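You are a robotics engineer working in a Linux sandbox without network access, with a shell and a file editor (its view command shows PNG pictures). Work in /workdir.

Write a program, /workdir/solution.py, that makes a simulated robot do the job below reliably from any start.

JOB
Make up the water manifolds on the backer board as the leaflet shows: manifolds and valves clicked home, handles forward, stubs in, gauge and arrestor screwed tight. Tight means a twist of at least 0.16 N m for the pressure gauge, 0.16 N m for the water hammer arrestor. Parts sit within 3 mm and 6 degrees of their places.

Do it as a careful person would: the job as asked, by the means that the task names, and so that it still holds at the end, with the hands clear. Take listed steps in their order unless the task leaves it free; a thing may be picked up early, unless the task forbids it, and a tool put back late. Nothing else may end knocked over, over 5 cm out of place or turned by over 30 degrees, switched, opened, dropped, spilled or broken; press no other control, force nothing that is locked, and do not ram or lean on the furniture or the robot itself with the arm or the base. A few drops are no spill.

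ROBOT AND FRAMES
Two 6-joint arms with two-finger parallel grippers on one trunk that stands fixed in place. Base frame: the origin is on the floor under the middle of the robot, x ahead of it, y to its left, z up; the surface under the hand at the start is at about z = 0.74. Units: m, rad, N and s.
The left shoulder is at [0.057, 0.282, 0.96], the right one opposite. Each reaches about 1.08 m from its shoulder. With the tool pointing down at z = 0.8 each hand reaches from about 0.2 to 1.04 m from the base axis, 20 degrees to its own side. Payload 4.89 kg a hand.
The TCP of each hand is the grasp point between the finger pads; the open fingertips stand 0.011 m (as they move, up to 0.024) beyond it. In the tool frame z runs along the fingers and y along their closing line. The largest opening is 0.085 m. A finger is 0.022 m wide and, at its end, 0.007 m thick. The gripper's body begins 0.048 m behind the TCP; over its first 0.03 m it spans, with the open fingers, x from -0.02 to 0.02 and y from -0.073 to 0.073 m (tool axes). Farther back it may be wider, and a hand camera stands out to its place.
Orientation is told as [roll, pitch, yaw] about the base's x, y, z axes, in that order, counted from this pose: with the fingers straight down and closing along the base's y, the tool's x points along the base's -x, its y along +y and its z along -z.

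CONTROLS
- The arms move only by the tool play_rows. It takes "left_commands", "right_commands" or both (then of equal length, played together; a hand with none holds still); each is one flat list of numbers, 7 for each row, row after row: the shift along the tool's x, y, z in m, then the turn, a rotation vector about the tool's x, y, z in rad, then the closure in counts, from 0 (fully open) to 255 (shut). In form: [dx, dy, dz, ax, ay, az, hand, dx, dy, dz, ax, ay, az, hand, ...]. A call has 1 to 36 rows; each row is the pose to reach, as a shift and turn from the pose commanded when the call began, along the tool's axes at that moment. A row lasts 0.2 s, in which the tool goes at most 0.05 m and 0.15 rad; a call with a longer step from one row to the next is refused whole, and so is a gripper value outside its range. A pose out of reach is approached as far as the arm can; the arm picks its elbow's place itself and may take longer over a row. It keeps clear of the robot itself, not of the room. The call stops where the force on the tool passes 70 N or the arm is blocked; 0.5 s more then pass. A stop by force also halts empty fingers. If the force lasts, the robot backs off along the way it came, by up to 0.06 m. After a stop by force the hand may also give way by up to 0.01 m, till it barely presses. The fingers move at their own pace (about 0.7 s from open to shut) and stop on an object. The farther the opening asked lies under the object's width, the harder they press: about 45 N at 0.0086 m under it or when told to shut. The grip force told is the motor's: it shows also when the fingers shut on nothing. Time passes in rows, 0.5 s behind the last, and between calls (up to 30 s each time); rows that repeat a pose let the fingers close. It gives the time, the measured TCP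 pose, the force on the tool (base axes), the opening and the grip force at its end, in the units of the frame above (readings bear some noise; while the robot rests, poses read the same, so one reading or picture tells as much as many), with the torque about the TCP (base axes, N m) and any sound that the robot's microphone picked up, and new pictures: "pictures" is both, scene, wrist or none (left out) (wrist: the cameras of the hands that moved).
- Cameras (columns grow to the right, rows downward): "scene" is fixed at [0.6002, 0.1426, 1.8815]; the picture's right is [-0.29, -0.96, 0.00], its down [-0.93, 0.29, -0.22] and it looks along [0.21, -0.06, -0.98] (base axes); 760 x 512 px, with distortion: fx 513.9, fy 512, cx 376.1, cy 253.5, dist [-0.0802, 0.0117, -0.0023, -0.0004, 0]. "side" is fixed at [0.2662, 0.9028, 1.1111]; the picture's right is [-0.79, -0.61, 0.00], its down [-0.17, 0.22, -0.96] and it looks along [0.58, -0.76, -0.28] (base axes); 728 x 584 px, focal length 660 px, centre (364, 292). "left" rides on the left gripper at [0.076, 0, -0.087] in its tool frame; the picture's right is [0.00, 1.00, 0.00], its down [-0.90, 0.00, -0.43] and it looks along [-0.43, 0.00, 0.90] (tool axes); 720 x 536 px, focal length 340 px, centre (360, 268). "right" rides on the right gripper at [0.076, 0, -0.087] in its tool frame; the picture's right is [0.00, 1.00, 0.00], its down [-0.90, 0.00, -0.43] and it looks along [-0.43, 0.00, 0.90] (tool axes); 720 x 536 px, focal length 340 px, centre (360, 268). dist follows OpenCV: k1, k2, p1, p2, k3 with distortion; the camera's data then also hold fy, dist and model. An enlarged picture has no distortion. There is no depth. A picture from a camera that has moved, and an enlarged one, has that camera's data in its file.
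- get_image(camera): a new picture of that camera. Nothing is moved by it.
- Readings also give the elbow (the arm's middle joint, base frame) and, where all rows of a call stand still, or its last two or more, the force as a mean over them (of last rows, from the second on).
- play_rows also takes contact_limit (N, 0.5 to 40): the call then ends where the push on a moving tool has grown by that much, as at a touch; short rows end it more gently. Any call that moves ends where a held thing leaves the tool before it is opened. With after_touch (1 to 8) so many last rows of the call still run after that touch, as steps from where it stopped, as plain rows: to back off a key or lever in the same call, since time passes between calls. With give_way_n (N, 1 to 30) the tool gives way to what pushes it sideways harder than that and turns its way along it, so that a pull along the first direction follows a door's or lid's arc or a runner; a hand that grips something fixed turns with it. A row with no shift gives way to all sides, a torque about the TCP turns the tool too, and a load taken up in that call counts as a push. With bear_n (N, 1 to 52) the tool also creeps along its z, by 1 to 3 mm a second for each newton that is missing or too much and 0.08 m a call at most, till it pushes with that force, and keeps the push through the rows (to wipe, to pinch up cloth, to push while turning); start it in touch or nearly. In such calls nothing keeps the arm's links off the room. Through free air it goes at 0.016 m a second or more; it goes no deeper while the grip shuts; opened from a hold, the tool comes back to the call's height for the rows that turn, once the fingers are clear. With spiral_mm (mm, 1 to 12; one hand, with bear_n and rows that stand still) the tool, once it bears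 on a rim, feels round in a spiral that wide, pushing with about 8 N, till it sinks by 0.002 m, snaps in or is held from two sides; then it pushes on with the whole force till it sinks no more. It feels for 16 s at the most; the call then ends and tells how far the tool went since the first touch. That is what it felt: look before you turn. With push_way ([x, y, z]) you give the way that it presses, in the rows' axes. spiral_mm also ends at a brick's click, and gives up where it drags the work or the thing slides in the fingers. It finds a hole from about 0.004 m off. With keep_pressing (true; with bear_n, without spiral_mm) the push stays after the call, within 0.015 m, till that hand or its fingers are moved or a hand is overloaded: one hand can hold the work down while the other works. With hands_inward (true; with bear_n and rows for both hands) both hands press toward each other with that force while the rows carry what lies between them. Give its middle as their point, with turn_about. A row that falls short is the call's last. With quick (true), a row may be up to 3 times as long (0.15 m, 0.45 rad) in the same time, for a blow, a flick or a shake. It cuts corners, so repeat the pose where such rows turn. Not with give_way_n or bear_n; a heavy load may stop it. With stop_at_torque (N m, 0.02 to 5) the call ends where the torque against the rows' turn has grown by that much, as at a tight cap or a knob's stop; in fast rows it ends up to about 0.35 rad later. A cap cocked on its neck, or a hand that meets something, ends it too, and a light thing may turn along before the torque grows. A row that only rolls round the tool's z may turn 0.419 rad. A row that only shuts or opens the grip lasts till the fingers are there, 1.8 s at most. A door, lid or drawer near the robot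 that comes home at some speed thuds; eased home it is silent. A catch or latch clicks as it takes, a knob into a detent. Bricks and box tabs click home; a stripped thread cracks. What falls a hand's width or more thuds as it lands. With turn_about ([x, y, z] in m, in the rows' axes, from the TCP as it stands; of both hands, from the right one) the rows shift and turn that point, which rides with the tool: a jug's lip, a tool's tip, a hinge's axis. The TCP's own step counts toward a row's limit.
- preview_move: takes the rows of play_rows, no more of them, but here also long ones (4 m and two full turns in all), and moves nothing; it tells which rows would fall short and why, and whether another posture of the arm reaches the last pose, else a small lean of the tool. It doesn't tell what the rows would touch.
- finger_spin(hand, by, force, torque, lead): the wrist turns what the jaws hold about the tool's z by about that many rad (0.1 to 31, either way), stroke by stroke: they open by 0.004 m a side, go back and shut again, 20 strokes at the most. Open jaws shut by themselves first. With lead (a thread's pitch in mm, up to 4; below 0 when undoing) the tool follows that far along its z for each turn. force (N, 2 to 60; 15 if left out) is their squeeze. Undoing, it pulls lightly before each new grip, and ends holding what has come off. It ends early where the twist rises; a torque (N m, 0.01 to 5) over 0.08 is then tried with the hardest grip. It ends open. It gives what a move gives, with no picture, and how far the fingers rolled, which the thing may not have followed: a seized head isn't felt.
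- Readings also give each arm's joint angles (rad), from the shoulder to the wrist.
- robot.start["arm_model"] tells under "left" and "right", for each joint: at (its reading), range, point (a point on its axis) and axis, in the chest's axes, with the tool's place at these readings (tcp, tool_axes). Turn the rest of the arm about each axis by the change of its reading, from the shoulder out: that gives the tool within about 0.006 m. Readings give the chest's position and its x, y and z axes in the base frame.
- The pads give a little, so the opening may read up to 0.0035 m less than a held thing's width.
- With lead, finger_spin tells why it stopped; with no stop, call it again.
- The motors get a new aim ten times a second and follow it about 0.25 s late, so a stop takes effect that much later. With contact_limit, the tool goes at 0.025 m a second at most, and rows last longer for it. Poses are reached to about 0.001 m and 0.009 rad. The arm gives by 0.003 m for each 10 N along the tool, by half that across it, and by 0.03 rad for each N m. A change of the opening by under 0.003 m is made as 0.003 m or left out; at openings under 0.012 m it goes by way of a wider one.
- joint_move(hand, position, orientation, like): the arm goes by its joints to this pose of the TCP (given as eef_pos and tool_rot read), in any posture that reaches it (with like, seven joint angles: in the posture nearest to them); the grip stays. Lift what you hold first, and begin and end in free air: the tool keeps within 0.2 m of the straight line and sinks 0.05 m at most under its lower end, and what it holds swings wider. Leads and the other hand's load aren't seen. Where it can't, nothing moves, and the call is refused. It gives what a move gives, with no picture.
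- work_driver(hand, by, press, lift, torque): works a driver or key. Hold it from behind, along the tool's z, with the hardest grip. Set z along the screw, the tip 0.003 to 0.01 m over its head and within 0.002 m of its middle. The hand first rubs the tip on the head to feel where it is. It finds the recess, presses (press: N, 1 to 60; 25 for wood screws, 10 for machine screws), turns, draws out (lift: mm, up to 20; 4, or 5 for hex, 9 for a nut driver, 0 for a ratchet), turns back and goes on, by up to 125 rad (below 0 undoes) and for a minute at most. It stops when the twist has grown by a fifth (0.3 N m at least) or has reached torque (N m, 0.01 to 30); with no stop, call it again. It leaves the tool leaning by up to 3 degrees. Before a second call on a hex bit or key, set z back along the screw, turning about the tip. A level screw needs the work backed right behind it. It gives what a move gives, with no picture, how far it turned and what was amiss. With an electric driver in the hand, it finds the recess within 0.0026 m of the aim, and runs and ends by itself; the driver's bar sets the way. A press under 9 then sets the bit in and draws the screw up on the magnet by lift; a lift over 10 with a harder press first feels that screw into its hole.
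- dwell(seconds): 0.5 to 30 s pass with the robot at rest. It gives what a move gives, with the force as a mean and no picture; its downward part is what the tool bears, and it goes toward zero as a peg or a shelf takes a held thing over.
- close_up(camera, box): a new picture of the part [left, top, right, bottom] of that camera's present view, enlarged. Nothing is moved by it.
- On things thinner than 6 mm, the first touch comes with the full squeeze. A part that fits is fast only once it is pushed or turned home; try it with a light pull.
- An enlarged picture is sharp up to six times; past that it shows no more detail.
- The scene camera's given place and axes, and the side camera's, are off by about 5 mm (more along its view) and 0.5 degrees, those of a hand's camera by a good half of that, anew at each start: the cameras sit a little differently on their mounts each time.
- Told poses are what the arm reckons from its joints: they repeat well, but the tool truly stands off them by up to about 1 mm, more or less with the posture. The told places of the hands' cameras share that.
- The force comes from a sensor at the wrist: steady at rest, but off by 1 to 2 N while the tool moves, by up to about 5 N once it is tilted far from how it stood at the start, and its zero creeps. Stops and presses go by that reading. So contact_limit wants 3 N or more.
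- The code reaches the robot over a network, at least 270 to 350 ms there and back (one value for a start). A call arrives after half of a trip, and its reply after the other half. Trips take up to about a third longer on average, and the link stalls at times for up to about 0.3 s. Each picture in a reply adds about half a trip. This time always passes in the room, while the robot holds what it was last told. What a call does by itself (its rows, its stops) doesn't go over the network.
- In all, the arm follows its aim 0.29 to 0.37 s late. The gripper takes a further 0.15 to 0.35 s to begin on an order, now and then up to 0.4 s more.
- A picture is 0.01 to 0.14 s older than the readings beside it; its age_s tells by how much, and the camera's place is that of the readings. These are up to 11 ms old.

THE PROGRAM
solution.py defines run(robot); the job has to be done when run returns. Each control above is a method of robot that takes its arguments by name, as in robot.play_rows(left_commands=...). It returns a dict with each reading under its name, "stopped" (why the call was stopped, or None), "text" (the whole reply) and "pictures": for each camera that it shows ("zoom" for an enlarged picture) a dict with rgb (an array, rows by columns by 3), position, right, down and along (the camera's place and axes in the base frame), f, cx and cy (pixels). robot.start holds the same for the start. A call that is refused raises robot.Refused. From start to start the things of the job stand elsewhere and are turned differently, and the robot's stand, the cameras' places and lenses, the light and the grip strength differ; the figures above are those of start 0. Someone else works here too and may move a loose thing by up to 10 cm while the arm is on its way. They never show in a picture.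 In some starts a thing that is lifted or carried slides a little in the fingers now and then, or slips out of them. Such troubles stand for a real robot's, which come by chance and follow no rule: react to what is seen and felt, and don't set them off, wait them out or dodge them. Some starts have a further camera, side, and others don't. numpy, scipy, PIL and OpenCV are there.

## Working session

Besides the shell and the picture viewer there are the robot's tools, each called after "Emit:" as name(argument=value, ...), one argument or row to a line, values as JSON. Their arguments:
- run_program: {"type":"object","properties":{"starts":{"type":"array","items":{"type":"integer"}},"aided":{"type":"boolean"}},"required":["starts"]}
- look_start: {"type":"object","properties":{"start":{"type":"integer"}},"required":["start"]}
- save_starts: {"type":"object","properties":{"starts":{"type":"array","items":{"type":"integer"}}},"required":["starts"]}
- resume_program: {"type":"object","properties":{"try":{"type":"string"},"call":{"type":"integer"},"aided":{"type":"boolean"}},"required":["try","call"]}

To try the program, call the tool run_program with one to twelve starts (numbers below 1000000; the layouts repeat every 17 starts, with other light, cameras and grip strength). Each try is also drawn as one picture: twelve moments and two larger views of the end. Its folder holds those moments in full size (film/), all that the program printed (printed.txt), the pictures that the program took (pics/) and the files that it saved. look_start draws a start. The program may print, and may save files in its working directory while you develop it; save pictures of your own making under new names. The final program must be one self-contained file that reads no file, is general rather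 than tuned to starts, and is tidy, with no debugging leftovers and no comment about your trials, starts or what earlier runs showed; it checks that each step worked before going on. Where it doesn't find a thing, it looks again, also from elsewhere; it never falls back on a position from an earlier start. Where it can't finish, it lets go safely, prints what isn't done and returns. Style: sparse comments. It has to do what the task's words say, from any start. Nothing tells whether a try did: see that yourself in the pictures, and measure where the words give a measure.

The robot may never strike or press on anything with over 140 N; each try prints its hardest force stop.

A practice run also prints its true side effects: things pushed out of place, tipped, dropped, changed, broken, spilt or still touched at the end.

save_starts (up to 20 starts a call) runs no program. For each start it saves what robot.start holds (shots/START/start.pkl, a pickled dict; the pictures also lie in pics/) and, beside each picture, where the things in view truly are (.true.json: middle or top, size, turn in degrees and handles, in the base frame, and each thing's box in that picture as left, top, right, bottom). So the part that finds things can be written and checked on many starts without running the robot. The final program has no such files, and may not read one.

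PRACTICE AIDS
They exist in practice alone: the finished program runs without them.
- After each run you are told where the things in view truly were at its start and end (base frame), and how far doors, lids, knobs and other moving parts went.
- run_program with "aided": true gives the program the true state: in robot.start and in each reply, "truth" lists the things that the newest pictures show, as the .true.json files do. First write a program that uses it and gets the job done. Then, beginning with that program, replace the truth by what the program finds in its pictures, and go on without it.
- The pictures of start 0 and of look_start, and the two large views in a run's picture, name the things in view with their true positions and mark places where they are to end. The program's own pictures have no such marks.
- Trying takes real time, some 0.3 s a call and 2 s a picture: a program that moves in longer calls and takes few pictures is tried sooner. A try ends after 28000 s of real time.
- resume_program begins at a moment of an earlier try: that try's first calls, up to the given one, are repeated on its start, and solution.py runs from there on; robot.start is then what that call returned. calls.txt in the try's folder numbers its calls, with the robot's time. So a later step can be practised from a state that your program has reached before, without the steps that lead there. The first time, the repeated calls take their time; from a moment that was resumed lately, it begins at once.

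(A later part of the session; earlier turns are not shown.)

```bash
cd /workdir && sed -n 1300,1750p solution.py
```

```text
        picture = stitched([self.enlarge('scene', whole, points) for points in (bench, *tiles)],
                           local[:, :2] / local[:, 2:], 1100)
        view = View(picture, None, self.scene_mount)
        view.tint = bench_tint([view], self.top, self.bodies())
        view.blockers = [(gripper_shape(round(arm.width / MM)), arm.tool) for arm in self.arms]
        return view

    def go_and_look(self, arm, target, distance, heading=0, tilt=0):
        """Brings the hand's camera to look at a point; heading and tilt are wishes, counted from the arm's own."""
        headings, tilts, scales = (a.ravel() for a in np.meshgrid(
            np.arange(-180, 180, 15) * DEG, np.arange(-30, 61, 15) * DEG, [1, 1.25, 1.6]))
        tools = turn(EZ, headings) @ turn(EY, -tilts) @ DOWN
        aim = apply(arm.camera, np.outer(scales * distance, unit([0, -0.13, 1])))
        tools[:, :3, 3] = target - np.einsum('nij,nj->ni', tools[:, :3, :3], aim)
        terrain = self.terrain()
        room, reachable = self.free_room(arm, tools, terrain, terrain.ample, FULL_WIDTH)
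        off = np.angle(np.exp(1j * (headings - np.arctan2(*(target - arm.base)[1::-1]) + arm.side * heading)))
        cost = np.where(reachable & (room > 0.01), abs(off) + abs(tilts - tilt) + scales, np.inf)
        if cost.min() == np.inf:
            raise Setback(f'the {arm.name} hand finds no place to look from')
        self.travel(arm, tools[cost.argmin()], FULL_WIDTH)

    def calibrate(self, arm):
        """Finds how the hand's camera really sits, from several views of the board. Gives the board's pose."""
        board, views = self.board, []
        for heading, tilt in np.array([(0, 20), (70, -10), (0, -20), (-70, 10), (-140, -15)]) * DEG:
            self.go_and_look(arm, board.middle + 0.05 * arm.side * EY, 0.3, heading, tilt)
            views.append(self.hand_view(arm, apply(board.T, board.shape.corners)))
        tint, others = bench_tint(views, self.top, self.bodies()), self.bodies(board)
        for view in views:
            view.tint = tint
        T = board.kind.relocate(board.T, views[1:3], RESTING, others)[0]
        T, mount = fit_mount(board.shape, self.levelled(T), views, arm.mount, others)
        agreement = [board.kind.refine(T, [view], RESTING / 20, others)[1] for view in views]
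        if np.sort(agreement)[1] < FOUND:
            raise Lost(board)
        arm.mount, self.tints[arm.name] = mount, tint
        return self.levelled(T)

    def get_bearings(self):
        """Calibrates both hand cameras, then the scene camera against them."""
        seen = self.board.T
        for arm in self.arms:
            if arm.name not in self.tints:
                T = self.calibrate(arm)
                for thing in self.things():
                    thing.T = T @ inv(seen) @ thing.T
                scene = camera_pose(self.robot.start['pictures']['scene'])
                self.scene_mount, seen = inv(scene) @ T @ inv(seen) @ scene @ self.scene_mount, T

    def bench_area(self):
        return np.array([[self.front - 0.02, self.right - 0.02], [self.front + 0.75, self.left + 0.02]])

    def area_round(self, point, radius):
        return np.clip(point[:2] + np.array([[-radius], [radius]]), *self.bench_area())

    def assembly(self, mounted):
        """The board with these parts on it, as one kind of thing."""
        solids = list(zip(self.board.shape.solids, self.board.shape.stuff))
        solids += [(apply(part.place, corners), stuff) for part in mounted
                   for corners, stuff in zip(part.shape.solids, part.shape.stuff)]
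        return Kind(self.board.name, Shape(solids, 6), BLUE) if mounted else self.board.kind

    def find_board(self, view, area):
        mounted = self.mounted()
        for T, _ in self.assembly(mounted).search(view, self.top, area, 1, self.bodies(self.board, *mounted)):
            self.move_board(T)
            return True
        return False

    def check_board(self, arm):
        """Corrects the board's pose from a wide view; tells whether it was made out."""
        manifolds = [part for part in self.mounted() if part.kind.sort == 'manifold']
        view = self.hand_view(arm, apply(self.board.T, self.board.shape.corners))
        if arm.held:
            view.blockers.append((arm.held.shape, arm.tool @ arm.in_hand))
        T, sure = self.assembly(manifolds).relocate(self.board.T, [view], ON_BOARD, self.bodies(self.board, *manifolds))
        if sure > FOUND:
            self.move_board(T)
        return sure > FOUND

    def settled(self, shape, T, sure, view, bodies):
        """A thing that is seen just over the bench top lies on it; one that is seen deep in something is doubtful."""
        low, ray = apply(T, shape.corners)[:, 2].min() - self.top, T[:3, 3] - view.eye
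        T = shift(-ray * low / ray[2]) @ T if low < 6 * MM else T
        depth = -min([low] + [other.distance(apply(inv(U) @ T, shape.skin[:100])).min() for other, U in bodies])
        return T, sure - 0.15 * ramp(depth, 6 * MM, 16 * MM)

    def off_board(self, T):
        foot = np.r_[T[:2, 3], self.top + 5 * MM]
        return self.board.T is None or self.board.shape.distance(apply(inv(self.board.T), foot)) > 15 * MM

    def find_parts(self, kind, count, view, area, fallen, known):
        """Up to `count` loose parts of a kind as (pose, sureness)."""
        ways, bodies = [(kind, self.top, None)], [thing.body for thing in known]
        if kind.sort == 'stub':
            ways = [(self.kinds['stub top', kind.stuff], self.top + BLOCK_TOP, None)] + ways * fallen
        found = []
        if fallen:
            terrain = Terrain(known, self.top, -np.inf)
            ways.append((kind, self.top, terrain))
            ways += [(self.kinds['fallen gauge'], self.top, terrain)] * (kind is self.kinds['gauge'])
            found = [kind.relocate(T, [view], ANYHOW, bodies) for T in self.open_seats(kind)]
            found = [(T, sure - 0.1) for T, sure in found if sure > SURE]
            bodies += [(kind.shape, T) for T, _ in found]
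        for way, floor, terrain in ways:
            found += [self.settled(way.shape, T, sure - 0.05 * bool(terrain), view, bodies)
                      for T, sure in way.search(view, floor, area, count, bodies, terrain)
                      if floor == self.top or self.off_board(T)]
        best = []
        for T, sure in sorted(found, key=lambda pair: -pair[1]):
            if all(norm(apply(T, kind.shape.middle) - apply(U, kind.shape.middle)) > 0.025 for U, _ in best):
                best.append((T, sure))
        return best[:count]

    def spot(self, view, area, fallen, least):
        """Looks for the missing parts in one view; gives the places of doubtful sightings."""
        if self.leaflet.T is None:
            self.leaflet.T = find_leaflet(view, self.top, self.bodies())
        doubts = []
        for kind in self.kinds.values():
            wanted = [part for part in self.missing() if part.kind is kind]
            found = self.find_parts(kind, len(wanted), view, area, fallen, self.things()) if wanted else []
            for T, sure in found:
                if sure > least:
                    wanted.sort(key=lambda part: 0.2 if part.handled is None else gap(part.handled, T)[0])
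                    wanted.pop(0).seen_at(T)
                else:
                    doubts.append(apply(T, kind.shape.middle))
        self.place_block()
        return doubts

    def place_block(self):
        """Puts the block's holes under the stubs that stand in it."""
        stubs = [part for part in self.loose() if part.T is not None and part.kind.sort == 'stub'
                 and abs(part.T[2, 2]) > 0.96 and part.handled is None]
        if len(stubs) >= 2:
            at = np.array([part.middle * [1, 1, 0] for part in stubs])
            yaws = turn(EZ, np.arange(90) * 2 * DEG)
            poses = (shift(at)[:, None, None] @ yaws[:, None] @ shift(-HOLES)).reshape(-1, 4, 4)
            miss = norm(apply(poses, HOLES)[:, :, None] - at, axis=-1).min(1).clip(0, 0.02).sum(1)
            if self.block.T is not None:
                miss += 0.1 * norm(poses[:, :2, 3] - self.block.T[:2, 3], axis=1)
            self.block.T = self.levelled(poses[miss.argmin()])
            holes = apply(self.block.T, HOLES + STUB_HEIGHT * EZ)
            for part in stubs:
                off = norm(holes - part.middle, axis=1)
                if 5 * MM < off.min() < 20 * MM:
                    part.T = shift(holes[off.argmin()])

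    def look_about(self, hints):
        """Hand views of the hinted places, then of the whole bench, each with its area and the sureness to ask."""
        stations = grid(self.front + np.array([0.12, 0.4]), np.linspace(self.left - 0.15, self.right + 0.15, 5), 0)
        stations = list(stations.swapaxes(0, 1).reshape(-1, 3))
        rounds = itertools.product((hints, stations), ((0, 15, SURE), (90, 0, LIKELY)))
        for points, (heading, tilt, least) in rounds:
            for point in points:
                point = np.r_[point[:2], self.top]
                for arm in self.arms[::1 if point[1] > 0 else -1]:
                    try:
                        self.go_and_look(arm, point, 0.33, heading * DEG, tilt * DEG)
                    except Setback:
                        continue
                    yield self.hand_view(arm, [point], 0.3), self.area_round(point, 0.25), least
                    break

    def survey(self, lost=()):
        """Checks what is known against the scene camera and looks for the rest, with the hands if need be."""
        view, first = self.scene_view(), self.board.T is None
        if first:
            self.front, self.right, self.left = find_edges(view, self.top)
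        lost = list(lost)
        for thing in (self.board, *self.loose()):
            if thing.T is not None and thing not in lost:
                T, sure = thing.kind.refine(thing.T, [view], RESTING, self.bodies(thing, *lost))
                lost += [thing] * bool(sure < FOUND - 0.1 or gap(T, thing.T)[0] > 10 * MM)
        hints = [thing.middle for thing in lost if thing.T is not None]
        for part in set(lost) & set(self.loose()):
            part.T = None
        located = not (first or self.board in lost) or self.find_board(view, self.bench_area())
        doubts = self.spot(view, self.bench_area(), False, LIKELY if first else SURE)
        if not first:
            doubts = self.spot(view, self.bench_area(), True, SURE)
        if not located and not any(self.find_board(view, area) for view, area, _ in self.look_about(hints)):
            raise Stuck('the backer board is not found')
        self.get_bearings()
        if any(part.kind.sort == 'stub' and part.handled is None for part in self.missing()):
            hints += [self.block.middle] if self.block.T is not None else []
        if self.missing():
            for view, area, least in self.look_about(doubts + hints):
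                self.spot(view, area, True, least)
                if not self.missing():
                    break


# ---------------------------------------------------------------- choosing how to move a part

HOVER, LIFT, STRAIGHT = 65 * MM, 45 * MM, 30 * MM
PLAY, TIGHT_PLAY = 7 * MM, 3.5 * MM
MOST_LEAN = 62 * DEG
SEAT_LEAN = {'manifold': 32 * DEG, 'valve': 32 * DEG, 'stub': 47 * DEG, 'screw': 1 * DEG}
LEG, FAIR = 1.5, 4.8
Move = collections.namedtuple('Move', 'cost arm tool width target final')


@functools.cache
def grips(kind):
    """Tool poses in the part's frame that keep the hand clear of the rest of it, with widths, costs and firmness."""
    shape, found = kind.shape, []
    for hold in kind.holds:
        most = 180 if kind.sort == 'screw' else 90
        roll, tilt, depth = (a.ravel() for a in np.meshgrid(
            np.arange(hold.rolls) * 2 * np.pi / hold.rolls, np.arange(-most, most + 1, 15) * DEG,
            np.array([10, 7.5, 5.5, 3, 1]) * MM))
        width = hold.width * MM
        tools = (shift(np.array(hold.at) * MM) @ hold.frame @ turn(EZ, roll) @ turn(EY, tilt) @ DOWN
                 @ shift(np.outer(depth - fingertip(width), EZ)))
        cover = depth * abs(np.sin(tilt)) + 8.5 * MM * abs(np.cos(tilt))
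        good = (cover > 2.9 * MM) & ((depth > 2 * MM) | (width < 0.02))
        for opening in (width + 4 * MM, width + 2 * PLAY):
            for points, least in zip(gripper_points(round(opening / MM)), (1 * MM, 4 * MM)):
                for k in np.flatnonzero(good):
                    at = apply(tools[k], points)
                    at = at[(abs(at - shape.middle) < np.ptp(shape.corners, axis=0) / 2 + least).all(1)]
                    good[k] = (shape.distance(at) > least).all()
        cost = hold.cost + (10 * MM - depth) * 60 + 1.5 * (cover < 5.4 * MM) + (depth < 5 * MM) * (width > 0.02)
        if kind.sort == 'valve':
            cost += 0.5 * ramp(-tools[:, 1, 0], 0.5, -0.3)
        found.append((tools[good], np.full(good.sum(), width), cost[good], np.full(good.sum(), hold.firm)))
    return [np.concatenate(column) for column in zip(*found)]


def lean_cost(tools):
    slope = lean(tools @ DOWN)
    return np.where(slope < MOST_LEAN, slope + slope ** 2, np.inf)


def entry_room(tools, opening, terrain):
    """Clearance of the open hand on its way in."""
    return np.min([hand_room(tools @ shift(-back * HOVER * EZ), opening, terrain) for back in (0, 0.25, 0.5, 1)], 0)


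def roomy(tool, width, terrain):
    """How wide the jaws may open round something of this width."""
    fits = entry_room(tool[None], width + 2 * PLAY, terrain)[0] > 0.5 * MM
    return width + 2 * (PLAY if fits else TIGHT_PLAY)


def strain(arm, tools, widths, terrain):
    """What it costs to take or leave a part at these tool poses; infinite where it cannot be done."""
    cost, widths = lean_cost(tools), np.broadcast_to(widths, len(tools))
    for back, up in ((0, 0), (HOVER, 0), (0, STRAIGHT)):
        k = np.flatnonzero(cost < np.inf)
        if len(k):
            poses = shift(up * EZ) @ tools[k] @ shift(-back * EZ)
            room, reachable = arm_room(arm, poses, terrain)
            far = np.where(arm.joints(arm.leaned(poses, 8 * DEG))[1], 0.7, np.inf) if back else np.inf
            cost[k] += np.where(room > 0, 0.5 * ramp(room, 0.02, 0), np.inf) + np.where(reachable, 0, far)
    for width in np.unique(widths):
        for measure, play, lack in ((hand_room, 0, np.inf), (entry_room, TIGHT_PLAY, np.inf), (entry_room, PLAY, 1.5)):
            k = np.flatnonzero((cost < np.inf) & (widths == width))
            if len(k):
                room = measure(tools[k], width + 2 * play, terrain)
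                cost[k] += np.where(room > 0.5 * MM, 0.2 * ramp(room, 5 * MM, 0), lack)
    q = arm.joints(tools)[0]
    slack = np.minimum(q - JOINT_LOW, JOINT_HIGH - q)
    return cost + 0.6 * ramp(slack, 0.45, 0).sum(-1) + 0.05 * abs(q[..., 5])


class Planner:
    """Finds a way to a seat: in one move, or by putting the part on the bench and gripping it anew."""

    def __init__(self, bench, part, seat, without=None):
        self.bench, self.part, self.kind = bench, part, part.kind
        self.terrain = bench.terrain(part, without)
        self.seats = seat @ turn(EZ, np.arange(24 if part.kind.round else 1) * 15 * DEG)
        if part.kind.sort == 'stub':
            self.seats = np.concatenate([self.seats, self.seats @ DOWN])
        self.known = {}
        tools, _, _, firm = grips(self.kind)
        steep = firm & (lean(seat @ tools @ DOWN) < SEAT_LEAN[self.kind.sort])
        self.finishers = [arm for arm in bench.arms if (self.takes(arm, seat)[steep] < np.inf).any()]

    def takes(self, arm, T):
        key = arm.name, T.tobytes()
            tools, widths, costs, _ = grips(self.kind)
            tools = T @ tools
            costs = costs + strain(arm, tools, widths, self.terrain)
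            for move in self.bench.failures:
                alike = (tools[:, :3, :3] * move.tool[:3, :3]).sum((1, 2)) > 2.7
                costs += 2 * (alike & (norm(tools[:, :3, 3] - move.tool[:3, 3], axis=1) < 0.03) & (move.arm is arm))
            self.known[key] = costs

    def takers(self, T):
        return [arm for arm in self.bench.arms if self.takes(arm, T).min() < np.inf]

    def move(self, source, targets, final=False):
        tools, widths, _, firm = grips(self.kind)
        moves = []
        for arm in self.bench.arms:
            take = np.where(firm | (not final), self.takes(arm, source), np.inf)
            target, k = (a.ravel() for a in np.meshgrid(np.arange(len(targets)), np.flatnonzero(take < np.inf)))
            ends = targets[target] @ tools[k]
            order = np.argsort(take[k] + lean_cost(ends))
            order = order[lean(ends[order] @ DOWN) < (SEAT_LEAN[self.kind.sort] if final else MOST_LEAN)]
            order = order[arm.joints(ends[order])[1]] if len(order) else order
            for n in range(0, min(len(order), 1200), 300):
                chunk = order[n:n + 300]
                cost = take[k[chunk]] + strain(arm, ends[chunk], widths[k[chunk]], self.terrain)
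                if cost.min() < np.inf:
                    best = chunk[cost.argmin()]
                    moves.append(Move(cost.min(), arm, source @ tools[k[best]], widths[k[best]],
                                      targets[target[best]], final))
                    break
        return min(moves, key=lambda move: move.cost, default=None)

    def stands(self, rest, near, arms, away=0.0):
        """Batches of poses on the ten free spots that are handiest for these arms and for those that can finish."""
        bench, terrain, shape = self.bench, self.terrain, self.part.shape
        spots = grid(np.arange(bench.front + 0.07, 1.0, 0.02), np.arange(bench.right + 0.08, bench.left - 0.08, 0.02),
                     bench.top).reshape(-1, 3)
        space = terrain.height(ndimage.distance_transform_edt(terrain.fine < bench.top + 5 * MM) * terrain.CELL, spots)
        for spot in bench.bad_spots:
            space = np.minimum(space, norm((spots - spot)[:, :2], axis=1) - 0.04)
        stretch = sum(np.min([abs(norm((spots - arm.base)[:, :2], axis=1) - 0.66) for arm in group], axis=0).clip(0.1)
                      for group in (arms, self.finishers or arms))
        edge = np.min([spots[:, 0] - bench.front, spots[:, 1] - bench.right, bench.left - spots[:, 1]], axis=0)
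        cost = (1.2 * ramp(space, 0.1, 0.03) + ramp(edge, 0.17, 0.05) + 8 * stretch
                + norm(spots - near, axis=1) + norm(spots - self.seats[0, :3, 3], axis=1))
        cost[(space < 0.035) | (norm(spots - near, axis=1) < away)] = np.inf
        outline, count = np.vstack([shape.corners, shape.skin[:200]]), 0
        while cost.min() < np.inf and count < 10:
            spot = spots[cost.argmin()]
            cost[norm(spots - spot, axis=1) < 0.07] = np.inf
            poses = shift(spot) @ turn(EZ, np.arange(24) * 15 * DEG) @ rest
            points = apply(poses, outline)
            free = (terrain.height(terrain.ample, points) < bench.top + 0.02) & (points[..., 0] > bench.front + 0.02)
            if free.all(1).any():
                count += 1
                yield poses[free.all(1)]

    def stopovers(self, source):
        """The attitudes in which the part may be put down on its way, the present one last."""
        kind = self.kind
        others = [kind.rests[-1] @ DOWN] * (kind.sort == 'valve') + [LYING] * (kind is self.bench.kinds['gauge'])
        return kind.rests + [kind.rested(T) for T in (*others, source)]

    def plan(self, source, legs):
        """The first move of a good way with so many legs, with the cost of the whole way."""
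        arms = self.takers(source)
        if not (arms and self.finishers):
            return None
        if legs == 1:
            return self.move(source, self.seats, True)
        best = None
        for rest in self.stopovers(source) if legs > 2 else self.kind.rests[:1]:
            tries = 0
            for poses in self.stands(rest, source[:3, 3], arms):
                for _ in range(3):
                    move = self.move(source, poses) if len(poses) else None
                    if move is None:
                        break
                    onward = self.plan(move.target, legs - 1)
                    if onward and (best is None or move.cost + onward.cost + LEG < best.cost):
                        best = move._replace(cost=move.cost + onward.cost + LEG)
                    if best and best.cost < FAIR * (legs - 1) + LEG:
                        return best
                    tries += 3 if best else 1
                    poses = poses[[gap(T, move.target)[1] > 40 * DEG for T in poses]]
                if tries > 24 // legs ** 2 + 3:
                    break
        return best

    def aside(self):
        """A move that takes the part well away from where it is."""
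        arms = self.takers(self.part.T)
        for rest in self.stopovers(self.part.T) * bool(arms):
            for poses in self.stands(rest, self.part.middle, arms, 0.15):
                move = self.move(self.part.T, poses)
                if move:
                    return move
        return None

    def hindered(self, shifts):
        """Whether the part has run into something else after each of these shifts along one line."""
        own, place = self.part.body
        leading = own.skin[own.skin_normal @ place[:3, :3].T @ unit(shifts[0]) > 0.2]
        points = apply(place, leading[:200]) + np.vstack([np.zeros(3), shifts])[:, None]
        depth = np.full(points.shape[:2], np.inf)
        for shape, T in self.bench.bodies(self.part):
            local = apply(inv(T), points)
            near = (abs(local - shape.middle) < np.ptp(shape.corners, axis=0) / 2).all(-1)
            depth[near] = np.minimum(depth[near], shape.distance(local[near]))
        return ((depth[1:] < -2.5 * MM) & (depth[0] > -1 * MM)).any(1)

    def covered(self):
        return self.hindered(np.outer(np.arange(8, 100, 8) * MM, EZ)).any()

    def push(self):
        """A stroke of the shut fingertips that takes the part into the open: the arm, its tool pose, the shift."""
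        bench, terrain, part = self.bench, self.terrain, self.part
        skin, strokes = apply(part.T, part.shape.skin[:400]), []
        for way in apply(turn(EZ, np.arctan2(*part.T[1::-1, 2]) + np.arange(24) * 15 * DEG), EX):
            shifts = np.outer(np.arange(1, 25) * 10 * MM, way)
            ends = part.middle + shifts
            free = np.cumprod(~self.hindered(shifts) & (ends[:, 0] > bench.front + 0.05) & (ends[:, 0] < 1.0))
            gains = (terrain.height(terrain.wide, skin) - terrain.height(terrain.wide, skin + shifts[:, None])).mean(1)
            outlook = (free * (gains - 0.25 * norm(shifts, axis=1))).max()
            for k in (0, 1, 3, 7):
                if free[k] and all(norm(ends[k] - place) > 15 * MM for place in part.pushed_from):
                    taken = bool(self.takers(shift(shifts[k]) @ part.T))
                    strokes.append((taken + outlook + 0.2 * gains[k] + 0.1 * norm(shifts[k]), shifts[k]))
        angles = np.meshgrid(range(0, 360, 15), range(-45, 46, 15), (0, -20, 20))
        heading, tilt, cant = (a.ravel() * DEG for a in angles)
        postures = (shift(np.outer(8.5 * MM * (abs(np.sin(tilt)) + abs(np.sin(cant))), EZ)) @ turn(EZ, heading)
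                    @ turn(EY, tilt) @ turn(EX, cant) @ DOWN @ shift(-fingertip(SHUT) * EZ))
        with_part = bench.terrain()
        for _, stroke in sorted(strokes, key=lambda pair: -pair[0]):
            way, across = unit(stroke), np.cross(EZ, unit(stroke))
            for aside, up in itertools.product(np.array([0, -6, 6, -14, 14, -26, 26]) * MM, np.array([5, 12, 22]) * MM):
                tip = np.r_[part.middle[:2], skin[:, 2].min() + up] + aside * across
                met = skin[(abs((skin - tip) @ across) < 8 * MM) & (skin[:, 2] > tip[2] + 3 * MM)]
                if len(met) < 15:
                    continue
                tools = shift(tip + (((met - tip) @ way).min() - 17 * MM) * way) @ postures
                path = stroke + 7 * MM * way
                for share in np.linspace(0, 1, 6):
                    tools = tools[hand_room(shift(share * path) @ tools, 4 * MM, terrain) > 0.5 * MM]
                for arm in bench.arms * bool(len(tools)):
                    cost = strain(arm, tools, SHUT, with_part) + strain(arm, shift(path) @ tools, SHUT, terrain)
                    if cost.min() < np.inf:
                        return arm, tools[cost.argmin()], path
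        return None

    def put_down(self, arm):
        """A free spot for the part as it now sits in the hand."""
        T = arm.tool @ arm.in_hand
        for rest in (*(rest @ twin for rest in self.kind.rests for twin in self.kind.twins), self.kind.rested(T)):
            for poses in self.stands(rest, T[:3, 3], [arm]):
                if self.kind.round:
                    poses = (poses[:, None] @ turn(EZ, np.arange(12) * 30 * DEG)).reshape(-1, 4, 4)
                cost = strain(arm, poses @ inv(arm.in_hand), arm.width, self.terrain)
                if cost.min() < np.inf:
                    return poses[cost.argmin()]
        raise Setback(f'there is no place to put the {self.part.name} down')


# ---------------------------------------------------------------- handling parts
```

```bash
cd /workdir && sed -n 1750,2197p solution.py
```

```text
class Hands(Lookout):
    def sight(self, arm, part):
        """Corrects a loose part's pose from a close look, searching round about if need be."""
        kind, others = part.kind, self.bodies(part)
        view = self.hand_view(arm, apply(part.T, part.shape.corners))
        T, sure = kind.relocate(part.T, [view], RESTING, others, part.handled is None)
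        if sure < SURE + 0.1:
            tilted = kind.relocate(T if sure > FOUND else part.T, [view], ANYHOW, others, True)
            tilted = self.settled(part.shape, *tilted, view, others)
            T, sure = tilted if tilted[1] > sure + 0.06 else (T, sure)
        if sure < SURE:
            view = self.hand_view(arm, [part.middle], 0.15)
            for found in self.find_parts(kind, 1, view, self.area_round(part.middle, 0.15), True, self.things(part)):
                T, sure = found if found[1] > sure + 0.05 else (T, sure)
        if sure < FOUND:
            raise Lost(part)
        part.seen_at(T)

    def examine(self, kind):
        """Takes a close look at all loose parts of a kind."""
        for part in self.loose():
            if part.kind is kind and part.T is not None:
                arm = self.arms[int(part.middle[1] < 0)]
                self.go_and_look(arm, part.middle, 0.2, 0, 20 * DEG)
                self.sight(arm, part)

    def look_in_hand(self, arm, also=()):
        """Finds how the part sits in the fingers; gives the view."""
        part, kind = arm.held, arm.held.kind
        view = self.hand_view(arm, [*apply(arm.tool @ arm.in_hand, part.shape.corners), *also])
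        expected = arm.tool @ arm.in_hand
        T, sure = kind.relocate(expected, [view], ANYHOW)
        if sure < SURE:
            slides = shift(grid(*[np.arange(-20, 21, 4) * MM] * 2, 0).reshape(-1, 3)[:, [0, 2, 1]])
            swings = about(15 * MM * EZ, turn(EY, np.arange(-75, 76, 7.5) * DEG))
            poses = (arm.tool @ slides[:, None] @ swings @ arm.in_hand).reshape(-1, 4, 4)
            scores = StuffMap(view, expected[:3, 3]).score(part.shape, poses)
            for k in np.argsort(-scores)[:40:10]:
                other = kind.refine(poses[k], [view], ANYHOW)
                T, sure = other if other[1] > sure + (0.03 if other[1] > SURE else 0.12) else (T, sure)
        if sure < FOUND:
            raise Setback(f'the {part.name} cannot be made out in the hand')
        arm.in_hand = inv(arm.tool) @ (T if kind.sort == 'screw' else kind.nearest(T, expected))
        view.blockers.append((part.shape, T))
        return view

    def reach_in(self, arm, part, tool):
        """Brings the open jaws from the hover pose round the part."""
        arm.glide(tool @ shift(-0.7 * HOVER * EZ))
        if arm.glide(tool, contact_limit=6):
            if gap(arm.tool, tool)[0] > 5 * MM:
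                self.withdraw(arm)
                raise Lost(part, 'has something in the way')
            arm.play([arm.tool @ shift(-1.5 * MM * EZ)] * 2)

    def take(self, part, move):
        """Picks the part up; gives False if the look at it calls for another plan."""
        arm, before, terrain = move.arm, part.T, self.terrain(part)
        self.travel(arm, move.tool @ shift(-HOVER * EZ), roomy(move.tool, move.width, terrain))
        self.sight(arm, part)
        tool = (part.kind.nearest(part.T, before) if part.kind.round else part.T) @ inv(before) @ move.tool
        far, turned = gap(tool, move.tool)
        if far > 15 * MM or turned > 10 * DEG or hand_room(tool[None], arm.opening, terrain)[0] < -1 * MM:
            return False
        self.reach_in(arm, part, tool)
        opening = arm.opening
        arm.grip(SHUT)
        if not -4 * MM < arm.width - move.width < 2.5 * MM:
            arm.grip(max(opening, arm.width + 2 * TIGHT_PLAY))
            self.withdraw(arm)
            raise Lost(part, 'was not between the fingers')
        arm.held, arm.in_hand, low = part, inv(arm.tool) @ part.T, arm.tool
        if arm.glide(shift(LIFT * EZ) @ low, 0.5, contact_limit=20):
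            arm.glide(low, contact_limit=20)
            self.release(arm, arm.width)
            raise Lost(part, 'does not come free')
        return True

    def nudge(self, part, arm, tool, path):
        """Pushes a part along with the shut fingertips."""
        self.travel(arm, tool @ shift(-HOVER * EZ), SHUT)
        self.reach_in(arm, part, tool)
        part.pushed_from.append(part.middle)
        arm.glide(shift(path) @ arm.tool, contact_limit=5)
        part.left_at(shift((arm.tool - tool)[:3, 3] * [1, 1, 0] - 7 * MM * unit(path)) @ part.T)
        arm.glide(shift(-3 * MM * unit(path)) @ arm.tool)
        self.withdraw(arm)

    def aimed(self, arm, target, height):
        """The tool pose that holds the part so high over the target."""
        return shift(height * EZ) @ arm.held.kind.nearest(target, arm.tool @ arm.in_hand) @ inv(arm.in_hand)

    def aim(self, arm, target, height):
        """Brings the part over the target, provided that the hand has room all the way down."""
        tools = np.array([self.aimed(arm, target, h) for h in np.linspace(0, min(height, STRAIGHT), 3)])
        terrain = self.terrain()
        room, reachable = arm_room(arm, tools, terrain)
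        if min(room.min() + 0.015, hand_room(tools, arm.width, terrain).min() + 2 * MM) < 0 or not reachable.all():
            raise Setback(f'the {arm.held.name} sits badly in the hand')
        arm.glide(self.aimed(arm, target, height), 0.4)

    def withdraw(self, arm):
        arm.glide(arm.tool @ shift(-HOVER * EZ), 0.5)

    def release(self, arm, width):
        part, arm.held = arm.held, None
        part.left_at(arm.tool @ arm.in_hand)
        arm.grip(roomy(arm.tool, width, self.terrain(part)))
        self.withdraw(arm)

    def stand(self, arm, target, seen=True):
        """Sets the held part down on the bench."""
        def height():
            return (arm.tool @ arm.in_hand)[2, 3] - target[2, 3]

        part = arm.held
        self.travel(arm, shift(30 * MM * EZ) @ target @ inv(arm.in_hand))
        if seen:
            self.look_in_hand(arm)
            self.aim(arm, target, 12 * MM)
        arm.creep(-(height() + 6 * MM) * EZ)
        if seen and height() > 6 * MM:
            self.look_in_hand(arm)
        if seen and height() > 6 * MM:
            self.bad_spots.append(target[:3, 3])
            arm.glide(shift(30 * MM * EZ) @ arm.tool, 0.5)
            raise Setback(f'something lies where the {part.name} was to stand')
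        self.release(arm, arm.width)
        part.seen_at(target)
        self.sight(arm, part)


# ---------------------------------------------------------------- the job

ENGAGED = {'manifold': 14 * MM, 'screw': 12 * MM, 'valve': 21 * MM, 'stub': 21 * MM}
CLICKING = ('manifold', 'valve')
TIGHT, PITCH = 0.26, 1.8
SURROUNDS = np.array([(-35, 0, -50), (35, 0, -50), (0, 0, -80)]) * MM


class Fitter(Hands):
    def candidates(self, seat):
        """The loose parts that may fill the seat. One that is in its way has to be the next."""
        parts = [part for part in self.loose() if part.kind is seat.kind and part.T is not None]
        way_in = shift(np.outer([0, LIFT / 2, LIFT], EZ)) @ self.board.T @ seat.place
        points = apply(way_in, seat.kind.shape.skin[:300]).reshape(-1, 3)
        return [part for part in parts if part.shape.distance(apply(inv(part.T), points)).min() < 2 * MM] or parts

    def next_move(self, seat):
        """The next move towards filling the seat, and the part to be moved; that may be one in the way."""
        goal = self.board.T @ seat.place
        planners = [Planner(self, part, goal) for part in self.candidates(seat)]
        planners = [planner for planner in planners if not planner.covered()]
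        moves = []
        for legs, good in ((1, FAIR + LEG), (2, 2 * FAIR + LEG), (3, np.inf)):
            for planner in planners:
                moves += [(move, planner.part) for move in [planner.plan(planner.part.T, legs)] if move]
            if any(move.cost < good for move, _ in moves):
                return min(moves, key=lambda pair: pair[0].cost)
        for planner in planners:
            move = planner.aside() if planner.finishers else None
            if move:
                return move, planner.part
        for part in [planner.part for planner in planners]:
            others = [other for other in self.loose() if other is not part and other.T is not None]
            others.sort(key=lambda other: norm(other.middle - [part.middle, goal[:3, 3]], axis=1).min())
            for other in others[:3]:
                planner = Planner(self, part, goal, other)
                if any(planner.plan(part.T, legs) for legs in (1, 2, 3)):
                    move = Planner(self, other, goal).aside()
                    if move:
                        return move, other
        return None

    def locate_seat(self, seat, view):
        """The seat's pose, from how the thing that it is on appears in this view."""
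        host = seat.host.part if seat.host else self.board
        T, sure = host.kind.fitted(host.T, [view], ON_BOARD / 3, self.bodies(host), (2, 1.2, 0.8))
        if sure < LIKELY:
            T, sure = host.kind.relocate(host.T, [view], ON_BOARD, self.bodies(host))
        if sure < FOUND:
            raise Lost(self.board)
        if host is self.board:
            self.move_board(T)
        goal = self.board.T @ seat.place
        goal[:2, 3] = (T @ inv(host.T) @ goal)[:2, 3]
        return goal

    def proud(self, arm, goal):
        """How high the held part still is over its seat."""
        return arm.tool[2, 3] - self.aimed(arm, goal, 0)[2, 3]

    def enter(self, arm, seat):
        """Lines the held part up by sight and lets it in as far as it goes with a light push."""
        sort, depth = seat.kind.sort, ENGAGED[seat.kind.sort]
        rim = depth - (2.5 if sort == 'screw' else 6) * MM
        for _ in range(3):
            self.check_board(arm)
            for height in (16 * MM, 7 * MM):
                view = self.look_in_hand(arm, apply(self.board.T @ seat.place, SURROUNDS))
                goal = self.locate_seat(seat, view)
                self.aim(arm, goal, depth + height)
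            idle = arm.force
            arm.creep(-(self.proud(arm, goal) + 4 * MM) * EZ)
            arm.bear(8 if sort == 'screw' else 14)
            if rim < self.proud(arm, goal) < depth + 5 * MM:
                arm.unload(idle)
                arm.bear(10, 3, spiral_mm=4)
            if self.proud(arm, goal) < rim:
                return goal, idle
            arm.unload(idle)
            arm.glide(self.aimed(arm, goal, LIFT), 0.4)
        raise Setback(f'the {seat.kind.name} does not go in')

    def comes_off(self, arm):
        """Tries the held part with a light pull, and lifts it clear if it follows."""
        if arm.creep(12 * MM * EZ, 6):
            arm.glide(shift(-1.5 * MM * EZ) @ arm.tool)
            return False
        arm.glide(shift(LIFT * EZ) @ arm.tool, 0.3)
        return True

    def screw_down(self, arm, goal):
        """Turns the held part until it is tight. One that binds too early is taken off again."""
        wanted, rolled = self.proud(arm, goal) / (PITCH * MM) * 2 * np.pi, 0
        for _ in range(2):
            stopped = arm.call(self.robot.finger_spin, hand=arm.name, by=16, force=25, torque=TIGHT, lead=PITCH)
            rolled += arm.reply['fingers rolled']
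            if stopped:
                break
        if stopped and rolled < wanted - 2.5 * np.pi:
            arm.call(self.robot.finger_spin, hand=arm.name, by=-rolled - 4, force=40, lead=-PITCH)
            arm.grip(SHUT)
            if self.comes_off(arm):
                raise Setback(f'the {arm.held.name} bound on its thread')
        return 'twist' in str(stopped)

    def click_in(self, arm, goal, idle):
        """Pushes the held part home as hard as the grip allows. A valve that meets no catch is upside down."""
        if arm.held.kind.sort == 'valve' and 'snap' not in arm.heard and self.proud(arm, goal) < 3.3 * MM:
            arm.bear(24)
            arm.unload(idle)
            if 'snap' not in arm.heard and self.comes_off(arm):
                arm.in_hand = arm.in_hand @ DOWN
                raise Setback(f'the {arm.held.name} was upside down')
        for force in (24, 31, 37):
            if 'snap' not in arm.heard:
                arm.bear(force)
        arm.unload(idle)
        return 'snap' in arm.heard

    def press_home(self, arm, part):
        """Presses with the fingertips on a part, or on what stands on it; tells whether it clicked."""
        point = part.middle
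        if part.kind.sort == 'manifold':
            point = apply(part.T, (LENGTH[part.kind.stuff] / 2 - 5) * MM * EX)
        stack = [other for other in self.mounted() if norm((other.middle - point)[:2]) < 0.01]
        top = max(stack + [part], key=lambda other: other.middle[2])
        point[2], opening = apply(top.T, top.shape.corners)[:, 2].max(), 13 * MM * (top.kind.sort == 'valve')
        heading, tilt = (a.ravel() for a in np.meshgrid(np.arange(24) * 15 * DEG, np.arange(-30, 31, 10) * DEG))
        tips = np.outer(np.sign(tilt), -8.5 * MM * EX) + fingertip(opening) * EZ
        tools = shift(point + 10 * MM * EZ) @ turn(EZ, heading) @ turn(EY, tilt) @ DOWN @ shift(-tips)
        cost = strain(arm, tools, opening, self.terrain(top)) + abs(tilt)
        if cost.min() == np.inf:
            return False
        self.travel(arm, shift(15 * MM * EZ) @ tools[cost.argmin()], opening)
        arm.play([arm.tool] * 2)
        idle, arm.heard = arm.force, ''
        arm.creep(-30 * MM * EZ)
        for _ in range(11):
            if 'snap' not in arm.heard and arm.force[2] - idle[2] < 48:
                arm.play(shift(np.outer([1, 2, 3, 3], -0.9 * MM * EZ)) @ arm.tool)
        arm.unload(idle)
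        self.withdraw(arm)
        return 'snap' in arm.heard

    def inspect(self, arm, part):
        """How a mounted part sits: its pose, and its distance and turn from its place."""
        views = []
        for again in (False, True):
            if again:
                self.go_and_look(arm, part.middle, 0.2, 45 * DEG, 45 * DEG)
                if not self.check_board(arm):
                    raise Lost(self.board)
            views.append(self.hand_view(arm, apply(part.T, part.shape.corners), 0.025))
            T, sure = part.kind.relocate(part.T, views, ANYHOW, self.bodies(part), again)
            T = part.kind.nearest(T, part.T)
            off, turned = norm((apply(T, part.shape.middle) - part.middle) * [0.7, 0.7, 1]), gap(T, part.T)[1]
            plain = part.kind.sort != 'valve' or part.kind.handle_match(T, views, self.bodies(part)) > LIKELY
            if plain and sure > LIKELY and off < 3.5 * MM and turned < 4 * DEG:
                break
        return T, (off if sure > FOUND else np.inf), turned

    def set_handle(self, arm, part, T):
        """Turns a seated valve, seen at T, until its handle faces forward."""
        tools, widths, costs, firm = grips(part.kind)
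        terrain = self.terrain(part)
        costs = costs[firm] + sum(strain(arm, U @ tools[firm], widths[firm], terrain) for U in (T, part.T))
        if costs.min() < np.inf:
            hold = T @ tools[firm][costs.argmin()]
            self.travel(arm, hold @ shift(-HOVER * EZ), roomy(hold, 26 * MM, terrain))
            self.reach_in(arm, part, hold)
            opening = arm.opening
            arm.grip(SHUT)
            arm.glide(about(T[:3, 3], turn(EZ, rotvec(part.T @ inv(T))[2])) @ arm.tool, 0.1)
            arm.grip(opening)
            self.withdraw(arm)

    def confirm(self, arm, seat):
        """Checks a mounted part and sets right what can be. One that is loose is to be mounted anew."""
        part, sort = seat.part, seat.kind.sort
        T, off, turned = self.inspect(arm, part)
        if sort in CLICKING and off < 10 * MM and (seat.suspect or not seat.fast):
            seat.fast |= self.press_home(arm, part)
            seat.suspect = False
            T, off, turned = self.inspect(arm, part)
        for _ in range(3):
            if seat.fast and sort == 'valve' and off < 5 * MM and abs(rotvec(T @ inv(part.T))[2]) > 3 * DEG:
                self.set_handle(arm, part, T)
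                T, off, turned = self.inspect(arm, part)
        seat.done = seat.fast and off < 5 * MM and turned < 6 * DEG
        if not seat.done and (sort == 'stub' or not seat.fast):
            seat.part = part.place = None
            if off == np.inf:
                raise Lost(part, 'is not in its seat')
            part.seen_at(T)
            raise Setback(f'the {part.name} does not sit right')
        if not seat.done:
            raise Stuck(f'the {part.name} is fast but does not sit right')

    def mount(self, arm, seat, target):
        part, sort, width = arm.held, seat.kind.sort, arm.width
        self.travel(arm, shift(LIFT * EZ) @ target @ inv(arm.in_hand))
        arm.heard = ''
        goal, idle = self.enter(arm, seat)
        if sort in CLICKING:
            seat.fast = self.click_in(arm, goal, idle)
        else:
            arm.unload(idle)
            seat.fast = sort == 'stub' or self.screw_down(arm, goal)
        self.release(arm, width)
        seat.part, part.place = part, seat.place
        self.move_board(self.board.T)
        self.confirm(arm, seat)

    def work_free(self, seat):
        """Pushes a part for this seat that cannot be taken where it lies."""
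        for part in self.candidates(seat):
            stroke = Planner(self, part, self.board.T @ seat.place).push()
            if stroke:
                self.nudge(part, *stroke)
                return self.examine(seat.kind)
        raise Stuck(f'no {seat.kind.name} is found that the hands can take')

    def advance(self, seat):
        """One step towards having the seat filled and checked."""
        if seat.part:
            arm = self.arms[int(seat.part.middle[1] < 0)]
            self.go_and_look(arm, seat.part.middle, 0.2, 0, 15 * DEG)
            return self.confirm(arm, seat)
        self.cramped = False
        choice = self.next_move(seat)
        if choice is None:
            self.examine(seat.kind)
            self.cramped = True
            choice = self.next_move(seat)
        if choice is None:
            return self.work_free(seat)
        move, part = choice
        try:
            if not self.take(part, move):
                return
            if move.final:
                self.mount(move.arm, seat, move.target)
            else:
                self.stand(move.arm, move.target)
        except Setback:
            self.failures.append(move)
            raise

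    def empty_hands(self):
        for arm in self.arms:
            if arm.held:
                try:
                    self.stand(arm, Planner(self, arm.held, arm.tool @ arm.in_hand).put_down(arm), seen=False)
                except Blocked:
                    self.back_out(arm)
                    raise

    def doubt(self, near):
        """Has the valves and stubs near a point checked again."""
        for seat in self.seats:
            if seat.part and seat.kind.sort in ('valve', 'stub'):
                seat.done &= norm((seat.part.middle - near)[:2]) > 0.1

    def next_seat(self, seats):
        if any(arm.popped for arm in self.arms):
            for seat in self.seats:
                if seat.part and seat.kind.sort in CLICKING:
                    seat.done, seat.suspect = False, True
            for arm in self.arms:
                arm.popped = False
        return next((seat for seat in seats
                     if not seat.done and seat.patience > 0 and (seat.host is None or seat.host.part)), None)

    def fill(self, seats):
        while seat := self.next_seat(seats):
            seat.patience -= 1
            try:
                if self.unsure:
                    self.empty_hands()
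                    self.survey(self.lost)
                    self.lost, self.unsure = set(), False
                self.advance(seat)
            except (Setback, ValueError, IndexError) as setback:
                self.unsure, seat.patience = True, seat.patience - 10 * isinstance(setback, Stuck)
                if isinstance(setback, Lost):
                    self.lost.add(setback.thing)
                    self.doubt(setback.place)

    def work(self):
        """Fills the seats in order, and looks the work over before the stubs go in and at the end."""
        for seats in ([seat for seat in self.seats if seat.kind.sort != 'stub'], self.seats):
            self.fill(seats)
            for seat in seats:
                seat.done &= seat.kind.sort not in ('valve', 'stub')
            self.fill(seats)

    def finish(self):
        for _ in range(5):
            try:
                self.empty_hands()
                for arm in self.arms:
                    self.park(arm)
                break
            except (Setback, ValueError, IndexError) as setback:
                print(f'While clearing the hands: {setback}.')


def run(robot):
    fitter = Fitter(robot)
    try:
        fitter.work()
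    finally:
        fitter.finish()
        undone = [seat.kind.name for seat in fitter.seats if not seat.done]
        print('Not done: ' + ', '.join(undone) if undone else 'Done.')
```

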